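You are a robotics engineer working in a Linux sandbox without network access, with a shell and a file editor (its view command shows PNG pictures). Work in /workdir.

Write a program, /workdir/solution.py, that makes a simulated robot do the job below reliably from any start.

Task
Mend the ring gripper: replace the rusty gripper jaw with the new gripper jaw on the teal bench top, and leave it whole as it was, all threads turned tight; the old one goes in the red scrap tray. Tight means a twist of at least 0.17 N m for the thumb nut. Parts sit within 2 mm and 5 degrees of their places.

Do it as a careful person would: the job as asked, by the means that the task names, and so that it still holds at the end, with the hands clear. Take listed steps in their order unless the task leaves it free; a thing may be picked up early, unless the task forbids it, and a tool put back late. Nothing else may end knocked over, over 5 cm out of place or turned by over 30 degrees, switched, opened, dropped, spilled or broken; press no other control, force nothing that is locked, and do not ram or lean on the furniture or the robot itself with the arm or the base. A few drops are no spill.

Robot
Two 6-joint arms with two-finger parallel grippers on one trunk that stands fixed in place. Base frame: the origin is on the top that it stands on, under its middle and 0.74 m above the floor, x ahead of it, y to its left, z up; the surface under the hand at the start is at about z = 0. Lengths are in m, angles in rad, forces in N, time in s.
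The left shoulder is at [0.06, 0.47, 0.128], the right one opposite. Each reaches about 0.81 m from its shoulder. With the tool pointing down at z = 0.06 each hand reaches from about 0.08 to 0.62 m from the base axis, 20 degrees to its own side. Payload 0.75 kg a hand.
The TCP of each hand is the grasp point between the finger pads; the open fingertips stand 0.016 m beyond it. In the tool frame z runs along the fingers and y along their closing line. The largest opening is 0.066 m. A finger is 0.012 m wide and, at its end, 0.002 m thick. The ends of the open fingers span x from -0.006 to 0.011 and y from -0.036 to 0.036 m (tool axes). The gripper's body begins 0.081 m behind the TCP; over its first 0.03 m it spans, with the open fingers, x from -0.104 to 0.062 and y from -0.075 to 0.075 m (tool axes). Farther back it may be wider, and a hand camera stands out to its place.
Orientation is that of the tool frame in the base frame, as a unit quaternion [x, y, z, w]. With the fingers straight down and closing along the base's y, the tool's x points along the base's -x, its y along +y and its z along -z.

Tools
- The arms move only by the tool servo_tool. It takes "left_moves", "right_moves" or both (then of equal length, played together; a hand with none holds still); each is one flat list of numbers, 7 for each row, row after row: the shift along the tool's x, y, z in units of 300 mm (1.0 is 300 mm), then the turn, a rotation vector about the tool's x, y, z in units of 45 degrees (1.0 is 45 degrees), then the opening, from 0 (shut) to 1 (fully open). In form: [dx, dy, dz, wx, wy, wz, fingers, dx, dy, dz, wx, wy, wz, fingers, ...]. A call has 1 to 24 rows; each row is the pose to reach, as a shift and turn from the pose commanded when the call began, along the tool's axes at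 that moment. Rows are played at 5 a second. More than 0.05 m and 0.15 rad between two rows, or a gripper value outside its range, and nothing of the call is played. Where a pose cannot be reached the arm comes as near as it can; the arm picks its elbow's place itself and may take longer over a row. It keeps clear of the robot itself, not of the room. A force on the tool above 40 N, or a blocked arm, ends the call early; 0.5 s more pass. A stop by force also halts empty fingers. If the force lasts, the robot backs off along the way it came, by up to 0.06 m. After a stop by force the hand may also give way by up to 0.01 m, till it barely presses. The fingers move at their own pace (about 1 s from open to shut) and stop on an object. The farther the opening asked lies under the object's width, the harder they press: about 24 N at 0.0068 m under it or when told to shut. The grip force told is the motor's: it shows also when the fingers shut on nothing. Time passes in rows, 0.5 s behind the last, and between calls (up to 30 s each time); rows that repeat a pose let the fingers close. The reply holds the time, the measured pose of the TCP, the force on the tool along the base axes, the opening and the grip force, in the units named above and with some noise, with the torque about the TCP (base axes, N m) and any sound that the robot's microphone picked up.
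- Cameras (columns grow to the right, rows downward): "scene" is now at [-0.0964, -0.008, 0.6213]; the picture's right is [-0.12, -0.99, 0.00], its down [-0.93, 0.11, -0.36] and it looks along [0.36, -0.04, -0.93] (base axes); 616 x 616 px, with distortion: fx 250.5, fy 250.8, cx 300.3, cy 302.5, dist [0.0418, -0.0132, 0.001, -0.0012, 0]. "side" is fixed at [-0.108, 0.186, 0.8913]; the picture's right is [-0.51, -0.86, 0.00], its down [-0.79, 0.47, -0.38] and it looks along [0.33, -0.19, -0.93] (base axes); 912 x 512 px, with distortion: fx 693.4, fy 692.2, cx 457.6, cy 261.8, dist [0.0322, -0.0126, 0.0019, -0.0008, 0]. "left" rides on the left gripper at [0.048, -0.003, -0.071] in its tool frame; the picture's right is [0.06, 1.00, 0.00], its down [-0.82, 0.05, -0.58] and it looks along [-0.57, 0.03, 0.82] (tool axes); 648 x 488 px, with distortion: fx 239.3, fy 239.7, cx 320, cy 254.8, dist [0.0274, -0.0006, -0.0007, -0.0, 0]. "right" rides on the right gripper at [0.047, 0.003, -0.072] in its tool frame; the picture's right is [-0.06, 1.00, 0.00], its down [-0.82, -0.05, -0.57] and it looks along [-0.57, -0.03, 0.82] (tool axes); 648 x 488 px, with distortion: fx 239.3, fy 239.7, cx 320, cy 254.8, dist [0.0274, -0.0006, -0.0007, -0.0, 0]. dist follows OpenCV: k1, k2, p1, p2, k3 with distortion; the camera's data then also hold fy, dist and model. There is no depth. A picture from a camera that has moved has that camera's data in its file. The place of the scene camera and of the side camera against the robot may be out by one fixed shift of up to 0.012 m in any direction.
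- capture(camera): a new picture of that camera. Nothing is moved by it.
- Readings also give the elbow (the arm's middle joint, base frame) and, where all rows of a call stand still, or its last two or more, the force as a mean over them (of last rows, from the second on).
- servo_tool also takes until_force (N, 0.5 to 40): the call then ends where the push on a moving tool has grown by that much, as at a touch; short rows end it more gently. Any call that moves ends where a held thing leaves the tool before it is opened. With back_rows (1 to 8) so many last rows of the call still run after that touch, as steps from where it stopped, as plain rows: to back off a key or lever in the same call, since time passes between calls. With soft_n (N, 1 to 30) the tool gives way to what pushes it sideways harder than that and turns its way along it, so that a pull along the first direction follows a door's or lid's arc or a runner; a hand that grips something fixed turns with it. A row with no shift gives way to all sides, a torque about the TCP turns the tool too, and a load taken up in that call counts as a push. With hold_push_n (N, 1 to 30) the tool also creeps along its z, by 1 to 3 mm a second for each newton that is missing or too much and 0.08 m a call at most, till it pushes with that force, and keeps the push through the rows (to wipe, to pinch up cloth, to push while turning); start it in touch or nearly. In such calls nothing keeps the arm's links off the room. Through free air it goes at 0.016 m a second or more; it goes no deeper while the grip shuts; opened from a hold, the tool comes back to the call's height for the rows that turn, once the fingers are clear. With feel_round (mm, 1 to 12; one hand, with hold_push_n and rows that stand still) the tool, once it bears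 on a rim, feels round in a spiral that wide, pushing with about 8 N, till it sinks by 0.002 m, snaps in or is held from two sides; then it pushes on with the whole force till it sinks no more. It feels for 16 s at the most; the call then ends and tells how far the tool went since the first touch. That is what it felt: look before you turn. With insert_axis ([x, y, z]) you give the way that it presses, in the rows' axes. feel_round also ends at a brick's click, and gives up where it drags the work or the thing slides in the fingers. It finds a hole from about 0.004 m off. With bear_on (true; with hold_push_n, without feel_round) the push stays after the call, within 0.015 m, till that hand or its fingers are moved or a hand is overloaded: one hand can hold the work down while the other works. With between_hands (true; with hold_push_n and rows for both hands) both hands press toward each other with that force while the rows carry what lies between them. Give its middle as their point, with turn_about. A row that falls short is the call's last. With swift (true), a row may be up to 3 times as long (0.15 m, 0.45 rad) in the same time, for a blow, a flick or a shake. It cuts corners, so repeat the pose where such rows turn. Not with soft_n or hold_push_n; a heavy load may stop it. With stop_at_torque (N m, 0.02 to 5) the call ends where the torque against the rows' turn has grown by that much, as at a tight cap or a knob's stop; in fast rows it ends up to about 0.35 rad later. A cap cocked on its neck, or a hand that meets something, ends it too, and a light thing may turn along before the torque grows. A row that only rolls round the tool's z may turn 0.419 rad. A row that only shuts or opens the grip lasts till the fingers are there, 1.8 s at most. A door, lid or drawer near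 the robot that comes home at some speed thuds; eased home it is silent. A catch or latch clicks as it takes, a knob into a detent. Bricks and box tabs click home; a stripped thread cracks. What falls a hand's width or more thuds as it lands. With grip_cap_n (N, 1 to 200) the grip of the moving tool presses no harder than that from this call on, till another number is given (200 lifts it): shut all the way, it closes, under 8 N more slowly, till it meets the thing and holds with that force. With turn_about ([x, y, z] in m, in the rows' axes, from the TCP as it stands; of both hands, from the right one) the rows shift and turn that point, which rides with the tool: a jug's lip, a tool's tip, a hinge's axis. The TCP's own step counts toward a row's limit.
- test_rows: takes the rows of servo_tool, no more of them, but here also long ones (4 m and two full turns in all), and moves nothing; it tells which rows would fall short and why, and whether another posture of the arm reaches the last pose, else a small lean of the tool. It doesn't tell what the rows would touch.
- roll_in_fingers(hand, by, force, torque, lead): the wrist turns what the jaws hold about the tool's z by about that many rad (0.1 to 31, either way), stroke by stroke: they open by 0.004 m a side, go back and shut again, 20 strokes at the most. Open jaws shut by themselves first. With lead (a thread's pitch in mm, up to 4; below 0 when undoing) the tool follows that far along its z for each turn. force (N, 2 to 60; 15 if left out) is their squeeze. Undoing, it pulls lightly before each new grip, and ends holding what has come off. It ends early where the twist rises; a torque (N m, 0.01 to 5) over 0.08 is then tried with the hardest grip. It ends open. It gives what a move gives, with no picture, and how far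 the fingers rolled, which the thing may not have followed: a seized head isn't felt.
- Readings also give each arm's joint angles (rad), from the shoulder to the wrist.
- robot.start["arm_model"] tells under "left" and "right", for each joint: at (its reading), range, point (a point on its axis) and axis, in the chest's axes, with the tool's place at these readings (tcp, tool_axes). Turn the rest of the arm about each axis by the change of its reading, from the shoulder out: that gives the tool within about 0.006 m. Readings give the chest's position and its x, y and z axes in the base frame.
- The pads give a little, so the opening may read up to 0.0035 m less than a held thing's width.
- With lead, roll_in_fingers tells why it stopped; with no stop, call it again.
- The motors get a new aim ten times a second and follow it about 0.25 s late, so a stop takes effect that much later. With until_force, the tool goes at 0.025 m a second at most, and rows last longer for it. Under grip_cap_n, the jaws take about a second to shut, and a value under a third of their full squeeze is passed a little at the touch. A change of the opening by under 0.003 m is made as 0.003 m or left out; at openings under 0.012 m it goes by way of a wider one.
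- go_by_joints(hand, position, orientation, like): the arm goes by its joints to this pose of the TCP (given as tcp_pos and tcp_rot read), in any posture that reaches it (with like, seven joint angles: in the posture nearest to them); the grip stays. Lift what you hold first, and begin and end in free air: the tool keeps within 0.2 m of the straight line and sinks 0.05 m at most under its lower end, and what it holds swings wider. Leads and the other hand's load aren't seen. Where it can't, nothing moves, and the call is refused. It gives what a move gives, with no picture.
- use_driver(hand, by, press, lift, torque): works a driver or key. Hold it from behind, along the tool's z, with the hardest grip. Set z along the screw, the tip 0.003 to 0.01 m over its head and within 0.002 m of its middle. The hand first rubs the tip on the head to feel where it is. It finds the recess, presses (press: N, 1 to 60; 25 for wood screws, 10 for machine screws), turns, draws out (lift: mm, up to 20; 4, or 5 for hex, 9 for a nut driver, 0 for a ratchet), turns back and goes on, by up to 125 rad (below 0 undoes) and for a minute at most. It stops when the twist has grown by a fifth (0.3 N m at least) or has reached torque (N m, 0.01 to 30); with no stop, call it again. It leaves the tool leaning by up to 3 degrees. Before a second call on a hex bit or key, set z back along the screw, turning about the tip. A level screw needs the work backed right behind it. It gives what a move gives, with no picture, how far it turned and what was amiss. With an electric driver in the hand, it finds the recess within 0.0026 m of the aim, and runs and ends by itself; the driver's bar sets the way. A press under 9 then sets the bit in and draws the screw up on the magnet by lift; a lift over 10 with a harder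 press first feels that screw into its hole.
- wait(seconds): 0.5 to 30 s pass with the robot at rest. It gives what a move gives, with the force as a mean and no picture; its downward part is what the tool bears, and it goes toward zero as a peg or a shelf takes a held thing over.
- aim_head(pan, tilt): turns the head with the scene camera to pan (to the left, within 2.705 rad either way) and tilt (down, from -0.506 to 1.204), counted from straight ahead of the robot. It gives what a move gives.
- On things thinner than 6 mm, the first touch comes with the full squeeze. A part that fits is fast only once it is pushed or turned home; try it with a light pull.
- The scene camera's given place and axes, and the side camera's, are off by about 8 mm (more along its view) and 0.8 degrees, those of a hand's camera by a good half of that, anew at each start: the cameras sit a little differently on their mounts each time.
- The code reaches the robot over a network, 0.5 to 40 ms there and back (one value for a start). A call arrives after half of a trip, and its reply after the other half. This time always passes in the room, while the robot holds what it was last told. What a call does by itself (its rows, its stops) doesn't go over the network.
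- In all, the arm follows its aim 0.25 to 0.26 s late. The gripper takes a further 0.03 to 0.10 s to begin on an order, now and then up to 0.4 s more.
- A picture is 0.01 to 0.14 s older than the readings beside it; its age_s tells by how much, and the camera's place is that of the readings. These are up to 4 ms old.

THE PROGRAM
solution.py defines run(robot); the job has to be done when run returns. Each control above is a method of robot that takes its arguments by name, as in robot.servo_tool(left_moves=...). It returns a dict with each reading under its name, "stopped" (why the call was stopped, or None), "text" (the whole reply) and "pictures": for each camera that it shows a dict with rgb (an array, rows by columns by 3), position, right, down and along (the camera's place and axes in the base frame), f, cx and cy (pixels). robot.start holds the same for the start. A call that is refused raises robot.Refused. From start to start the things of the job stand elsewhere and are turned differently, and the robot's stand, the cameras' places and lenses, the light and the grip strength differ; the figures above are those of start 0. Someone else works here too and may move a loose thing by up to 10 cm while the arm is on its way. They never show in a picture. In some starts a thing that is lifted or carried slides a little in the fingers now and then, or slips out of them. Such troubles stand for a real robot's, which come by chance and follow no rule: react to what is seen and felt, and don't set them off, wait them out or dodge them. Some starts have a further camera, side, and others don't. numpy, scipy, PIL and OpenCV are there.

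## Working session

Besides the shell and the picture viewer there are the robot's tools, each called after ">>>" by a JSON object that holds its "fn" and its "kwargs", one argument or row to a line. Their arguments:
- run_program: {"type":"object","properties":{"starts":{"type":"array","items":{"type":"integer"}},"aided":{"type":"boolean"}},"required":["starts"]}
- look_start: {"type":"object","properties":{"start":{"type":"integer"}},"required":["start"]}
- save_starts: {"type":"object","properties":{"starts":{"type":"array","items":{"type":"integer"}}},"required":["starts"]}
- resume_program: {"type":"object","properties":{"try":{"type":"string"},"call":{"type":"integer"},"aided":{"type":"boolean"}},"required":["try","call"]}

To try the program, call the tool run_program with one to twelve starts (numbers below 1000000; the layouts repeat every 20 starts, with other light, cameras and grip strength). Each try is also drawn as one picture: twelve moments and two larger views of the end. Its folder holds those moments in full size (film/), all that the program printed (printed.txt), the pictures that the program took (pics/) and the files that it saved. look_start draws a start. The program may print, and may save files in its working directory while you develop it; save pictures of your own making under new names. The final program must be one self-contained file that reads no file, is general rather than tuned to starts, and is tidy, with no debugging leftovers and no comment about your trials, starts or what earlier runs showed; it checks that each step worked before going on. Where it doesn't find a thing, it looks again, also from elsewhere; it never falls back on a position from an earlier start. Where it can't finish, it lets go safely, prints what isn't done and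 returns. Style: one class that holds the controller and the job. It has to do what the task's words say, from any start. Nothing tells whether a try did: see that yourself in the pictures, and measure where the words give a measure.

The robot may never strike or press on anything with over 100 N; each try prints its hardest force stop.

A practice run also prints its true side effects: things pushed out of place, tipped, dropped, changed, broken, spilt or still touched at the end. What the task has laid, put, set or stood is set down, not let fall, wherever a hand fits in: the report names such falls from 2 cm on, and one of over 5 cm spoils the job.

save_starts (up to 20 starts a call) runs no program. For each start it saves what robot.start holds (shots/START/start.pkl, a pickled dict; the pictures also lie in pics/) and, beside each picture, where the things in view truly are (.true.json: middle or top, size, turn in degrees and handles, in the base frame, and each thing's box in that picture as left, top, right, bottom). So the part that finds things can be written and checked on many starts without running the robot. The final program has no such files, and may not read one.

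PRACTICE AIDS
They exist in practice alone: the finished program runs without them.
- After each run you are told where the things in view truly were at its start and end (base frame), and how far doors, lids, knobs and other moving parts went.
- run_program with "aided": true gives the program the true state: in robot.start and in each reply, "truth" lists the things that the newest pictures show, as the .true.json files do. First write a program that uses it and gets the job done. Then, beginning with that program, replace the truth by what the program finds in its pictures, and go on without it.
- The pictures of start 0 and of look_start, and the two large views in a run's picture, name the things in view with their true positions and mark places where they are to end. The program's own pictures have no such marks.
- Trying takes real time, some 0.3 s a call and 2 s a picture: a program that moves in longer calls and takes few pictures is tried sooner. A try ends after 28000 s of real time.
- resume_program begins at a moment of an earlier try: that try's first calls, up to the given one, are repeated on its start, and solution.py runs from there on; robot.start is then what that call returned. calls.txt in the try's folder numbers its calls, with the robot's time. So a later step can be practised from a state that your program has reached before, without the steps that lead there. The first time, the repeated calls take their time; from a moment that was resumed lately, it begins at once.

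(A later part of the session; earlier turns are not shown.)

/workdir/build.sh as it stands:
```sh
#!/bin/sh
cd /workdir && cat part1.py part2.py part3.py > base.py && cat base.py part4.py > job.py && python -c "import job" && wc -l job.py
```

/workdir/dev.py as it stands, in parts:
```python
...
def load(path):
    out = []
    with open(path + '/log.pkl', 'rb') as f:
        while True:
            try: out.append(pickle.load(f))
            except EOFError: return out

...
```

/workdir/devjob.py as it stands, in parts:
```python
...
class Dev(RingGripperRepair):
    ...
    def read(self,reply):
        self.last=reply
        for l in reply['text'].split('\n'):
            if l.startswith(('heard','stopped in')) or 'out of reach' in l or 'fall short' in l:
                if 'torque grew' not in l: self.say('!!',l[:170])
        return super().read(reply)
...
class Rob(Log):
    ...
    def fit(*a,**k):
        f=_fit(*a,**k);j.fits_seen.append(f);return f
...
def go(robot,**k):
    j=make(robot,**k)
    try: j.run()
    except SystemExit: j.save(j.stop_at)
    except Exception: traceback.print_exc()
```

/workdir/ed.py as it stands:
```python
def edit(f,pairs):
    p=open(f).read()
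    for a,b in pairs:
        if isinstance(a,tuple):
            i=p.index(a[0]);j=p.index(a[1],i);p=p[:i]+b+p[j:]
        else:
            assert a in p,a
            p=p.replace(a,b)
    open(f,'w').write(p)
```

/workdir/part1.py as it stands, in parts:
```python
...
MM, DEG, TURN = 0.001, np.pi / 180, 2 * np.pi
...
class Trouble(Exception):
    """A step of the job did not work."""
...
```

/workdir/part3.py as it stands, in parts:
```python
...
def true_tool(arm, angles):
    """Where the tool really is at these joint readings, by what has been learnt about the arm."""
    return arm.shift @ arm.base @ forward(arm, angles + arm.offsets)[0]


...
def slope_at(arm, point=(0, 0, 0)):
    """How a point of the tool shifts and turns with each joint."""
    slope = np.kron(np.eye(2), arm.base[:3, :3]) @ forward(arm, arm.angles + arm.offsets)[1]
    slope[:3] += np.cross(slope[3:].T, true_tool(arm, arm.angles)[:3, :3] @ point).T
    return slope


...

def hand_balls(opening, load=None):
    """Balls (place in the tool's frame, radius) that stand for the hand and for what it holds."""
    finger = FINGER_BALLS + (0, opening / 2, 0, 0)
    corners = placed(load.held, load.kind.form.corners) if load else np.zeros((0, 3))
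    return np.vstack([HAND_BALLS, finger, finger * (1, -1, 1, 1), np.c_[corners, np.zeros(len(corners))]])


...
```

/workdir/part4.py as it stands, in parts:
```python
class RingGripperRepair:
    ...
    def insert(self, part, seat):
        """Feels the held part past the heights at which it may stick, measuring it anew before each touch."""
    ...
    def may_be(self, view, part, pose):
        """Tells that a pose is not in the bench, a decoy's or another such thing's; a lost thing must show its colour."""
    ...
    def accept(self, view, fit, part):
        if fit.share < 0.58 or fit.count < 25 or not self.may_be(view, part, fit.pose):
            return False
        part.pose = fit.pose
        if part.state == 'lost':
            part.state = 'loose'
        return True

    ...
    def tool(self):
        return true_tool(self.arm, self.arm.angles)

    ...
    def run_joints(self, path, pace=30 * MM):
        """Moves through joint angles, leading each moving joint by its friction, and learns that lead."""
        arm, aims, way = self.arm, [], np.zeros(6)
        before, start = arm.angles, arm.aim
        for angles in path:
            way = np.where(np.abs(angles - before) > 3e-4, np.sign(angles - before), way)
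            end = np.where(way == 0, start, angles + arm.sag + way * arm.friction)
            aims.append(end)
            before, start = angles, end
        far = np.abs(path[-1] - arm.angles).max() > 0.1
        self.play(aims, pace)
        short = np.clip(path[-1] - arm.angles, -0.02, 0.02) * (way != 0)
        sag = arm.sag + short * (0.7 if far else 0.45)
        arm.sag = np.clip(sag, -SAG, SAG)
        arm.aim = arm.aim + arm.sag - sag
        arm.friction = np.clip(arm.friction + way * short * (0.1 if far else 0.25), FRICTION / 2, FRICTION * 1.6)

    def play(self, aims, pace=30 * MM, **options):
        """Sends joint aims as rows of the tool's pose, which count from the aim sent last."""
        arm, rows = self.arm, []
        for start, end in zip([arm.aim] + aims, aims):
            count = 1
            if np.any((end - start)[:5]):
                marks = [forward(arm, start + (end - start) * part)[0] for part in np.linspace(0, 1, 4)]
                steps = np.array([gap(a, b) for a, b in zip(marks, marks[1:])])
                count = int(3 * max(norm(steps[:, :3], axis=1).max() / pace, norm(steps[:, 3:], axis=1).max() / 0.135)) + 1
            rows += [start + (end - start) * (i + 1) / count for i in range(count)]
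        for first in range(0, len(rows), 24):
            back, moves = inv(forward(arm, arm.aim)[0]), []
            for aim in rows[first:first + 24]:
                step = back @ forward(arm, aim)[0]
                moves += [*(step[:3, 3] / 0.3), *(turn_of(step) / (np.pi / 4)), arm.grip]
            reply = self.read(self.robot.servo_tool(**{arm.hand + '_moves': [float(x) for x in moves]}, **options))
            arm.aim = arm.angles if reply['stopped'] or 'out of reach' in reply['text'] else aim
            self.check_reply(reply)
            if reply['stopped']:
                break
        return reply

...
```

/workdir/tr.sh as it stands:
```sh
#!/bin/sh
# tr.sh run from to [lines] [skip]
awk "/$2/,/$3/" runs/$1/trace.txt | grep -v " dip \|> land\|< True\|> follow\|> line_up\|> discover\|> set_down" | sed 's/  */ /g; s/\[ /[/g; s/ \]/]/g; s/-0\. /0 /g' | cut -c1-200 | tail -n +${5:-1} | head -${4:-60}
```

```bash
cd /workdir && ./tr.sh 028_start27 "== screw on the thumb nut 2" "start_thread" 150 | grep -v "> screw_on\|> bring" | cut -c1-185
```

```text
 716 904.0 == screw on the thumb nut 2
 716 904.0 > fetch thumb nut 2 .
 717 905.6 > travel [45.2 65.7 65.1]
 721 910.4 look#103 loc=False 0.00/0 corr [0. 0. 0. 0 0 -0.]
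 721 910.4 accept thumb nut 2 True 0.75/58 [0.1 0.3 -0.4 2.2 0.8 0.4] at [-213.9 44.5 3.5 47.8 65.5 -61.3] true-est [-0.1 0.2 2.5] yaw 27.0 tilt 79/76
 722 911.5 !! left hand out of reach, approached as far as the arm can: row 2 (row 2: the arm would meet the robot's body; short by 0.005 m and 0.017 rad)
 726 914.7 look#104 loc=False 0.00/0 corr [0. 0. 0. 0. 0. -0.]
 726 914.7 accept thumb nut 2 True 0.81/67 [-0.2 0.1 1.8 0.2 0.2 0.5] at [-214. 44.6 5.3 47.5 65.9 -60.8] true-est [-0.1 0.1 0.7] yaw 27.0 tilt 79/77
 730 917.8 grip rank 400 lean 23 left [1.5 0.2 2.1 0.5 0.5 2.2]
 732 919.8 !! stopped in row 4 (left hand): the held thing left the tool; the commanded pose is now the measured one
 732 919.8 TROUBLE Trouble('the thumb nut 2 slipped out of the fingers')
 734 921.6 > fetch thumb nut 2 .
 734 921.6 > find thumb nut 2
 734 921.6 > visit [35.7 77.8 0.]
 734 921.6 > travel [65.6 76. 133.5]
 735 922.5 !! left hand out of reach, approached as far as the arm can: row 1 (row 1: the arm would meet the robot's body; short by 0.014 m and 0.017 rad)
 736 923.2 !! left hand out of reach, approached as far as the arm can: row 1 (row 1: the arm would meet the robot's body; short by 0.018 m and 0.087 rad)
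 738 924.5 look#105 loc=False 0.00/0 corr [0. 0. 0. 0 0. -0.]
 738 924.5 accept thumb nut 2 True 0.80/63 [11. -8. 1. -3.1 0.1 -44.9] at [-204. 39.1 6.2 74.1 46.1 -97.6] true-est [0.3 0.5 -0.7] yaw 17.0 tilt 79/75
 739 927.4 > travel [43. 61.6 67.2]
 740 928.1 !! left hand out of reach, approached as far as the arm can: row 1 (row 1: the arm would meet the robot's body; short by 0.021 m and 0.035 rad)
 741 928.9 !! left hand out of reach, approached as far as the arm can: row 1 (row 1: the arm would meet the robot's body; short by 0.022 m and 0.035 rad)
 742 929.6 !! left hand out of reach, approached as far as the arm can: row 1 (row 1: the arm would meet the robot's body; short by 0.023 m and 0.035 rad)
 743 929.6 look#106 loc=False 0.00/0 corr [0. 0. 0. 0. 0 0.]
 743 929.6 accept thumb nut 2 True 0.78/62 [0.4 0.5 -1.3 1.8 -1. -0.2] at [-203.6 39.7 4.9 76.1 47.1 -96.6] true-est [0.1 0.1 1.1] yaw 17.0 tilt 79/77
 744 930.5 !! left hand out of reach, approached as far as the arm can: row 1 (row 1: the arm would meet the robot's body; short by 0.008 m and 0.07 rad)
 745 931.2 !! left hand out of reach, approached as far as the arm can: row 1 (row 1: the arm would meet the robot's body; short by 0.006 m and 0.07 rad)
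 746 931.9 !! left hand out of reach, approached as far as the arm can: row 1 (row 1: the arm would meet the robot's body; short by 0.006 m and 0.087 rad)
 747 932.6 !! left hand out of reach, approached as far as the arm can: row 1 (row 1: the arm would meet the robot's body; short by 0.006 m and 0.052 rad)
 748 932.6 look#107 loc=False 0.00/0 corr [0. 0. 0. 0 0 -0.]
 748 932.6 accept thumb nut 2 True 0.76/61 [0.1 0.2 -0.7 2.5 -1.2 0.1] at [-203.5 39.9 4.2 78.6 48.8 -95.] true-est [0. 0.1 2.7] yaw 17.0 tilt 79/79
 749 933.6 !! left hand out of reach, approached as far as the arm can: row 1 (row 1: the arm would meet the robot's body; short by 0.017 m and 0.07 rad)
 750 934.3 !! left hand out of reach, approached as far as the arm can: row 1 (row 1: the arm would meet the robot's body; short by 0.02 m and 0.087 rad)
 751 935.0 !! left hand out of reach, approached as far as the arm can: row 1 (row 1: the arm would meet the robot's body; short by 0.02 m and 0.07 rad)
 752 935.7 !! left hand out of reach, approached as far as the arm can: row 1 (row 1: the arm would meet the robot's body; short by 0.02 m and 0.07 rad)
 752 935.7 grip rank 400 lean 22 left [1.5 0.2 2.1 0.5 0.5 2.3]
 754 937.7 !! left hand out of reach, approached as far as the arm can: row 1 (row 1: the arm would meet the robot's body; short by 0.004 m and 0.0 rad)
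 755 937.7 look#108 loc=False 0.00/0 corr [0. 0. 0. 0. 0 -0.]
 load 0.73/44x15 held [-12.9 -2.5 18.1] tilt [55.9 -1.1] true-est [-2.9 1.1 8.5] yaw 42.0 tilt 79/81
 755 937.7 > put_aside thumb nut 2 .
 755 937.7 > travel [148. 145.3 80.7]
 756 939.5 !! left hand out of reach, approached as far as the arm can: row 1 (row 1: the arm would meet the robot's body; short by 0.024 m and 0.035 rad)
 757 940.2 !! left hand out of reach, approached as far as the arm can: row 1 (row 1: the arm would meet the robot's body; short by 0.024 m and 0.07 rad)
 759 942.5 look#109 loc=True 0.89/48 corr [-0.3 -0.1 0 0.1 0.2 0.]
 load 0.73/44x15 held [-9.7 0. 11.1] tilt [56.2 0.4] true-est [0.9 -0.4 0.6] yaw 63.0 tilt 88/88
 765 947.8 TROUBLE Trouble('something is in the way')
 765 947.8 > put_aside thumb nut 2 .
 765 947.8 > travel [235.1 191.2 72.9]
 769 955.4 look#110 loc=True 0.81/39 corr [0.8 0.1 0.5 0 -0.1 0.]
 load 0.76/45x5 held [-9.7 0.1 11.1] tilt [56.2 0.3] true-est [0.5 0.1 0.3] yaw -162.0 tilt 88/88
 778 963.0 > leave thumb nut 2
 782 966.5 look#111 loc=True 0.87/79 corr [-0.1 0.1 -0.9 0.1 0 -0.]
 782 966.5 accept thumb nut 2 True 0.64/45 [-7.6 4. -2.4 -1.1 0.6 -0.7] at [-26.2 158.7 8. -45.5 81. 49.2] true-est [0.8 0.5 2.7] yaw 152.0 tilt 90/89
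 782 966.5 > fetch thumb nut 2 .
 783 968.1 > travel [242.3 220.8 62.1]
 788 977.3 look#112 loc=True 0.86/85 corr [-0.3 0.5 0.9 -0.1 0.1 -0.]
 788 977.3 accept thumb nut 2 True 0.77/58 [0.2 0.7 0.3 0.5 -0.3 0.1] at [-25.9 159.4 8.3 -45.2 80.5 49.4] true-est [0.6 -0.2 2.2] yaw 152.0 tilt 90/89
 795 983.2 look#113 loc=True 0.79/22 corr [-0.2 -0.2 -0.7 0.1 0 -0.]
 795 983.2 accept thumb nut 2 True 0.86/72 [0.2 0.1 2.1 0.1 -0.1 0.9] at [-25.7 159.5 10.4 -45.9 80.1 50.1] true-est [0.6 -0.4 0.1] yaw 152.0 tilt 90/88
 796 984.1 grip rank 45 lean 43 left [0.5 0.2 2.4 1. 0.9 0.9]
 799 987.1 look#114 loc=True 0.80/55 corr [-0.3 0. 0.3 0 0. -0.]
 load 0.79/48x5 held [22.9 0.1 27.7] tilt [-40.7 0.4] true-est [0.8 -0.7 0.4] yaw 152.0 tilt 90/88
 799 987.1 > put_aside thumb nut 2 .
 799 987.1 > travel [241.4 203.4 85.8]
 804 997.6 look#115 loc=True 0.87/58 corr [0.3 -0.4 0.2 -0.1 0. 0.]
 load 0.80/48x5 held [22.7 0.1 27.9] tilt [-40.6 0.3] true-est [-0.1 -0.2 -0.] yaw 17.0 tilt 2/0
 812 1004.4 > leave thumb nut 2
 816 1007.9 look#116 loc=True 0.84/150 corr [-0.2 0.3 -0.3 0 0.1 -0.]
 816 1007.9 accept thumb nut 2 True 0.94/76 [0. 1. -0.6 -0.3 0. 0.1] at [-12. 167.6 0.2 -0.8 -0.3 -117.] true-est [-0.1 -0.8 -0.2] yaw 17.0 tilt 0/1
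 816 1007.9 > fetch thumb nut 2 .
 817 1009.5 > travel [238.8 199.6 79.2]
 822 1019.1 look#117 loc=False 0.00/0 corr [0. 0. 0. 0. 0 -0.]
 822 1019.1 accept thumb nut 2 True 0.92/67 [-0.6 -0.9 -0.6 0.4 -0.1 -0.1] at [-12.6 166.7 -0.4 -0.3 0. -117.1] true-est [0.5 0.2 0.4] yaw 17.0 tilt 0/0
 828 1023.9 look#118 loc=False 0.00/0 corr [0. 0. 0. 0. 0 -0.]
 828 1023.9 accept thumb nut 2 True 0.89/67 [0.3 0.4 0.4 0.3 -0.3 -0.] at [-12.3 167.1 0 0.2 0.2 -117.1] true-est [0.3 0 0.] yaw 17.0 tilt 0/0
 832 1026.9 grip rank 0 lean 1 left [1. 0.1 2.2 0. 0.8 2.7]
 835 1030.2 look#119 loc=False 0.00/0 corr [0. 0. 0. 0 0. -0.]
 load 0.44/20x15 held [0.5 -0.9 28.] tilt [0.5 0.6] true-est [-0.7 11.8 -23.8] yaw 47.0 tilt 25/0
 835 1030.2 > put_aside thumb nut 2 .
 835 1030.2 > travel [240.1 201. 78.]
 836 1031.8 !! stopped in row 1 (left hand): the held thing left the tool; the commanded pose is now the measured one
 836 1031.8 TROUBLE Trouble('the thumb nut 2 slipped out of the fingers')
 838 1033.8 > fetch thumb nut 2 .
 838 1033.8 > find thumb nut 2
 838 1033.8 > visit [239.9 196.4 0.]
 838 1033.8 > travel [228.9 213.1 133.5]
 843 1042.9 look#120 loc=True 0.88/325 corr [0.5 0.4 0.5 0.1 -0.2 0.]
 843 1042.9 accept thumb nut 2 True 0.76/52 [-43.6 44. -0.7 153. 94.2 -0.3] at [-54.4 209.7 29.8 -0.2 -179.7 1.] true-est [0.4 -0.5 4.2] yaw 64.0 tilt 180/179
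 844 1046.1 > travel [192.6 240.2 64.]
 847 1050.8 look#121 loc=True 0.88/36 corr [0. -0.4 0.2 -0.2 -0.1 0.1]
 847 1050.8 accept thumb nut 2 True 0.69/61 [-0.1 0. 4.1 0.6 0 -0.1] at [-54.5 209.7 33.9 -0.4 -179.7 0.1] true-est [0.6 -0.7 0.1] yaw 64.0 tilt 180/180
 852 1055.0 look#122 loc=False 0.00/0 corr [0. 0. 0. 0 0 0.]
 852 1055.0 accept thumb nut 2 True 0.68/52 [-0.1 -0.4 0.1 0.5 -0.2 -0.1] at [-54.6 209.3 33.9 -0.4 -179.9 -0.6] true-est [0.6 -0.4 0.1] yaw 64.0 tilt 180/180
 852 1055.0 grip rank 135 lean 45 left [1.6 0.1 2.5 -1.1 0.9 2.5]
 855 1058.7 look#123 loc=False 0.00/0 corr [0. 0. 0. 0. 0. 0.]
 load 0.69/43x15 held [-14. -0.1 -9.4] tilt [40.1 0.6] true-est [0.9 -0.2 -1.] yaw 64.0 tilt 180/179
 855 1058.7 > put_aside thumb nut 2 .
 855 1058.7 > travel [320.1 280.6 63.9]
 856 1062.4 !! heard: thud
 856 1062.4 !! stopped in row 4 (left hand): the held thing left the tool; the commanded pose is now the measured one
 856 1062.4 TROUBLE Trouble('the thumb nut 2 slipped out of the fingers')
 858 1064.4 > fetch thumb nut 2 .
 858 1064.4 > find thumb nut 2
 858 1064.4 > visit [195.4 241.1 0.]
 858 1064.4 > travel [185.2 258.3 133.5]
 861 1069.4 look#124 loc=True 0.86/385 corr [0.2 0. -0.8 0.1 0.1 0.1]
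 861 1069.4 accept thumb nut 2 True 0.80/47 [39.9 -44.3 -143.7 -105.6 -40.4 -99.8] at [-15.4 166. 10. 98.6 38.4 -105.2] true-est [-0.1 -0.6 -0.1] yaw 134.0 tilt 90/86
 862 1071.7 > travel [213.3 176.5 71.2]
 865 1076.6 look#125 loc=True 0.71/25 corr [-0.4 0. 0.4 0. 0.1 -0.2]
 865 1076.6 accept thumb nut 2 True 0.93/26 [-1. 0.4 0.9 2.1 -2.2 1.1] at [-16.4 166.5 10.9 101. 40.5 -102.2] true-est [0.7 -0.7 -0.1] yaw 134.0 tilt 90/89
 871 1081.6 look#126 loc=True 0.96/27 corr [0 0.1 0 0. 0. 0.2]
 871 1081.6 accept thumb nut 2 False 1.00/19 [0.3 0.2 0. 0 0. -0.1] at [-16.1 166.7 10.9 101. 40.5 -102.3] 
 871 1081.6 accept thumb nut 2 False 1.00/21 [0. 0.9 0 0.2 -0.1 1.] at [-16.3 167.3 10.8 100.5 41.4 -101.4] 
 871 1081.6 TROUBLE Trouble('the thumb nut 2 is not where it was')
 871 1081.6 > fetch thumb nut 2 .
 871 1081.6 > find thumb nut 2
 871 1081.6 > visit [234.3 197.1 0.]
 871 1081.6 > travel [223.5 214. 133.5]
 875 1089.6 look#127 loc=True 0.88/345 corr [0. 0.3 0.2 0.1 -0.1 -0.2]
 875 1089.6 accept thumb nut 2 True 0.83/50 [1. -0.5 -2.9 -0.2 0.2 0.9] at [-15.4 166. 8. 100.1 41.1 -101.8] true-est [-0.5 0 2.7] yaw 134.0 tilt 90/89
 876 1092.4 > travel [219. 180.6 67.4]
 879 1097.1 look#128 loc=True 0.86/49 corr [-0.5 -0.1 0.6 0. 0.1 0.1]
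 879 1097.1 accept thumb nut 2 True 0.76/55 [-0.9 1.7 2.2 0.7 -0.8 0.2] at [-16.4 167.6 10.2 101. 41.7 -100.9] true-est [0.4 -1.7 0.8] yaw 134.0 tilt 90/90
 885 1102.0 look#129 loc=True 1.00/21 corr [0.6 -0.4 -0.8 -0.1 -0.1 -0.1]
 885 1102.0 accept thumb nut 2 True 0.98/55 [0.5 -0.8 1. -1. 1.1 -1.4] at [-15.9 166.8 11.2 100.4 40. -102.9] true-est [0.2 -1.1 -0.6] yaw 134.0 tilt 90/89
 888 1104.5 grip rank 90 lean 2 left [1.1 0.1 2.1 0.1 0.8 1.8]
 891 1107.5 look#130 loc=True 0.84/38 corr [-0.1 0 -0.1 0. 0.1 0.1]
 load 0.98/60x5 held [-23.7 0.3 8.7] tilt [57.3 -0.2] true-est [0.1 -0.5 -1.] yaw 134.0 tilt 90/88
 891 1107.5 > put_aside thumb nut 2 .
 891 1107.5 > travel [264.4 164.5 69.6]
 896 1117.8 look#131 loc=True 0.78/63 corr [0.2 0.3 0.8 -0.1 -0.1 -0.1]
 load 0.92/55x5 held [-23.6 0 9.6] tilt [57.3 0.3] true-est [-0.4 -0.9 -1.8] yaw -42.0 tilt 87/86
 903 1123.7 > leave thumb nut 2
 907 1127.0 look#132 loc=True 0.80/96 corr [-0.1 -0.4 -1.2 0. 0.1 0.]
 907 1127.0 accept thumb nut 2 True 0.83/69 [-3.2 3. -1.6 -0.2 0.2 0.4] at [-5.8 120.3 10.3 -34.8 83.4 34.6] true-est [-0.3 -0.2 0.3] yaw -45.0 tilt 90/89
 907 1127.0 > fetch thumb nut 2 .
 908 1128.4 > travel [270.5 176.4 64.7]
 913 1137.6 look#133 loc=True 0.75/161 corr [0 0.1 1. -0.1 0 -0.1]
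```

```bash
cd /workdir && python drift.py 028_start27 1 60 | cut -c1-100 | awk 'NR<12 || NR>28'; python - <<'EOF'
from dev import load
n=0
for kind,a,b,c in load('runs/028_start27'):
    if kind=='servo_tool' and 'out of reach' in b['text']:
        print([l for l in b['text'].split('\n') if 'reach' in l or 'command' in l]);break
EOF
grep " dip " runs/028_start27/trace.txt | sed 's/  */ /g; s/\[ /[/g' | awk 'NR%4==1' | cut -c1-120 | head -24
```

```text
1 l 2 [-0.4 -0.3  0.9 -0.1  0.1  0.1]  [1.68, 0.14, 1.99, -0.15, 0.7, 2.1] -0.0 0.71
2 l 3 [-1.3  0.3 -0.6 -0.1  0.2 -0. ]  [1.67, 0.03, 1.86, -0.12, 0.92, 2.06] -0.0 0.71
3 l 8 [-1.2 -2.3  4.8 -0.7  0.3 -0.3]  [1.5, -0.01, 1.98, 0.33, 0.8, 2.42] -0.83 0.71
4 l 4 [-1.2 -6.3 19.2 -2.3  0.4  0. ]  [1.51, 0.12, 2.09, 0.42, 0.6, 2.3] 0.01 0.71
6 l 2 [-3.3 -0.1 19.3 -2.  -0.1 -0.7] STOP [1.51, 0.14, 2.09, 0.42, 0.59, 2.29] -0.02 0.71
7 l 4 [-0.2 -2.8  2.8 -0.6 -0.  -0.1]  [1.5, 0.19, 2.1, 0.48, 0.54, 2.25] -0.03 0.71
8 l 2 [ 2.2 -2.7  3.4 -0.3  0.3  0.6]  [1.49, 0.21, 2.11, 0.5, 0.53, 2.23] 0.01 0.71
9 l 2 [ 1.8 -3.7  5.2 -0.5  0.2  0.7]  [1.5, 0.22, 2.12, 0.52, 0.5, 2.2] 0.01 0.71
11 l 1 [ 2.3 -6.5  6.2 -1.6 -0.1 -0. ]  [1.5, 0.22, 2.12, 0.52, 0.5, 2.2] -0.02 0.71
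12 l 1 [ 2.2 -7.   6.4 -1.6 -0.2 -0.2]  [1.5, 0.22, 2.11, 0.51, 0.5, 2.21] -0.0 0.71
13 l 1 [ 1.9 -7.9  6.8 -1.9 -0.3 -0.2]  [1.5, 0.22, 2.11, 0.51, 0.5, 2.21] -0.0 0.71
34 l 1 [ 6.7 18.6 -0.2  0.6  3.8  2.8] STOP [1.51, 0.22, 2.1, 0.46, 0.53, 2.27] 0.07 0.47
35 l 1 [ 6.6 18.2  3.4  0.1  3.7  2.4] STOP [1.51, 0.22, 2.1, 0.46, 0.53, 2.27] 0.06 0.47
36 l 1 [ 6.4 17.1  7.4 -0.5  3.5  1.9] STOP [1.51, 0.22, 2.1, 0.46, 0.53, 2.27] 0.05 0.47
37 l 2 [ 0.3  0.   0.2  0.1  0.1 -0. ]  [1.51, 0.22, 2.1, 0.45, 0.53, 2.27] 0.0 0.0
38 l 11 [  4.7  17.1 -46.1   3.6   1.2   0.6] STOP [1.51, 0.22, 2.1, 0.45, 0.53, 2.27] 0.03 0.0
40 l 7 [   1.3   10.1 -151.9    3.9    1.2   -0.3] STOP [1.52, 0.21, 2.1, 0.45, 0.53, 2.27] 0.02 0.0
41 l 9 [-109.9  -72.1 -153.3   -1.7   13.1   44.8] STOP [1.52, 0.21, 2.1, 0.45, 0.53, 2.27] 0.79 0.0
42 l 9 [-4.   0.3 -4.8  0.2  1.   0. ]  [1.17, 0.01, 1.99, 0.27, 1.08, 1.34] 0.81 0.0
44 l 1 [-0.9  0.2 -3.4 -0.1  0.5 -0.1]  [1.19, 0.01, 1.99, 0.24, 1.12, 1.44] -0.07 0.0
45 l 3 [-1.4 -1.6 10.1 -1.7 -0.4 -0.3]  [1.19, 0.02, 1.99, 0.25, 1.09, 1.41] 0.01 0.0
46 l 1 [-2.4  1.   6.5 -1.2  0.2 -0.2]  [1.19, 0.03, 1.98, 0.25, 1.1, 1.41] 0.0 0.0
47 l 1 [-2.   0.7  7.  -1.4  0.1 -0.2]  [1.18, 0.03, 1.98, 0.25, 1.09, 1.41] -0.0 0.0
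48 l 1 [-2.   0.4  8.  -1.6  0.  -0.3]  [1.18, 0.03, 1.98, 0.25, 1.09, 1.41] -0.0 0.0
49 l 2 [-2.2  1.4 -5.5  0.6  0.8 -0.1]  [1.19, -0.01, 1.95, 0.24, 1.13, 1.43] 0.02 0.0
50 l 1 [-1.5  0.9 -5.5  0.3  1.  -0.4]  [1.18, -0.04, 1.91, 0.24, 1.18, 1.43] 0.0 0.0
51 l 24 [-3.1  0.4  5.6 -1.8  0.4  0.3]  [1.14, 0.03, 1.85, -0.18, 1.37, -0.83] 2.29 0.0
52 l 3 [-1.3 -3.2  9.8 -1.9  0.4  0.2]  [1.14, 0.12, 1.98, -0.2, 1.16, -0.79] 0.0 0.0
54 l 2 [-1.8 -4.6  9.  -1.8  0.4  0.1]  [1.14, 0.13, 2.0, -0.2, 1.12, -0.78] -0.0 0.0
55 l 2 [-0.5 -4.1  9.7 -1.9  0.1  0.1]  [1.14, 0.14, 2.02, -0.21, 1.09, -0.77] 0.01 0.0
56 l 2 [-1.2 -4.3  9.2 -1.9  0.1 -0.3]  [1.14, 0.16, 2.03, -0.21, 1.06, -0.77] -0.01 0.0
57 l 2 [-1.7 -5.   9.3 -1.9  0.2 -0.4]  [1.14, 0.18, 2.04, -0.21, 1.03, -0.76] -0.0 0.0
58 l 2 [-1.8 -5.   8.5 -1.8  0.1 -0.3]  [1.14, 0.2, 2.05, -0.22, 1.0, -0.75] -0.0 0.0
59 l 1 [-1.3 -3.2  7.3 -1.6  0.1  0.1]  [1.14, 0.21, 2.05, -0.22, 1.0, -0.75] 0.01 0.0
60 l 1 [-1.1 -3.8  8.8 -1.9 -0.   0.1]  [1.14, 0.21, 2.05, -0.22, 1.0, -0.75] 0.0 0.0
["left hand out of reach, approached as far as the arm can: row 2 (row 2: the arm would meet the robot's body; short by 0.005 m and 0.017 rad)"]
 762 945.5 dip 2.4 moved [0.7 -1.7 0.2] F [-1.3 5.7 0.8] sag [-4. -8. -1. -6. 5. 13.] fr 30
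 776 961.6 dip 3.7 moved [0. 0.6 -2.3] F [-2.9 5.9 6.7] sag [-4. 4. 16. -11. 2. 11.] fr 21
 810 1002.9 dip 3.3 moved [-1.1 -0.3 -3.1] F [-5.8 3.2 3.1] sag [-8. -3. 10. -24. -12. 17.] fr 15
 902 1122.9 dip 4.2 moved [-0.1 0.1 -2. ] F [-5. 9. 8.7] sag [-2. -13. 1. -1. -5. 3.] fr 18
 937 1164.8 dip 5.4 moved [-0.8 -0. -4. ] F [-8.2 5. 4.8] sag [-3. -16. 3. 5. -5. -1.] fr 19
 978 1205.2 dip 5.6 moved [-1.1 0.3 -4. ] F [-5. 11.8 -0.7] sag [-2. -25. 3. 5. -5. 1.] fr 22
```

```bash
cd /workdir && grep -c "out of reach," runs/02[45]_*/trace.txt | grep -v ":0"; grep -h "out of reach," runs/02[45]_*/trace.txt | grep -v "70[0-9] \|71[0-9] \|69[0-9] " | sed 's/  */ /g' | cut -c1-170 | head; grep -h "heard" runs/02[45]_*/trace.txt | sed 's/.*!!//' | sort | uniq -c
```

```text
runs/025_start27/trace.txt:12
      2  heard: thud
```

```bash
cd /workdir && cat > /tmp/e3.py <<'EOF'
import sys; sys.path.insert(0,'/workdir')
from ed import edit
edit('part3.py',[("def hand_balls(",'''def fell_short(reply):
    return bool(reply['stopped']) or 'out of reach' in reply['text']


def hand_balls(''')])
edit('part4.py',[
("arm.aim = arm.angles if reply['stopped'] or 'out of reach' in reply['text'] else aim","arm.aim = arm.angles if fell_short(reply) else aim"),
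("""        self.play(aims, pace)
        short =""","""        if fell_short(self.play(aims, pace)):
            return self.check_arrival(true_tool(arm, path[-1]))
        short ="""),
("    def play(self, aims",'''    def check_arrival(self, goal):
        """Where the robot has held the hand well back from goal, lest it meet the mast, draws it away from there."""
        arm, place = self.arm, self.tool()[:3, 3]
        if norm(place - goal[:3, 3]) > 10 * MM:
            step = np.linalg.solve(slope_at(arm), np.r_[20 * MM * place[:2] / norm(place[:2]), 2 * MM, 0, 0, 0])
            self.play([arm.angles + step + arm.sag + np.sign(step) * arm.friction], 6 * MM)
            raise Trouble(f'the {arm.hand} hand is held back by the robot itself')

    def play(self, aims'''),
("if fit.share < 0.58 or fit.count < 25 or not self.may_be(view, part, fit.pose):","if fit.share < 0.58 or fit.count < (25 if part.state == 'lost' else 16) or not self.may_be(view, part, fit.pose):"),
])
EOF
python /tmp/e3.py && ./build.sh && cat > solution.py <<'EOF'
import sys; sys.path.insert(0,'/workdir')
from devjob import go
def run(robot): go(robot,hazard=70,seed=1)
EOF
python - <<'EOF'
# how long is a load carried in a normal run?
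import re
L=open('/workdir/runs/025_start26/trace.txt').read().split('\n');print(L[-2][:40])
EOF
```

```text
1654 job.py
 959 1224.9 == True 1 calls 2 s
```

```bash
cd /workdir && cat > solution.py <<'EOF'
import sys; sys.path.insert(0,'/workdir')
from devjob import go
def run(robot): go(robot,hazard=110,seed=1)
EOF
df -h /workdir | tail -1; du -sh runs
```

```text
/dev/vda        252G   12G   70G  15% /
8.6G	runs
```

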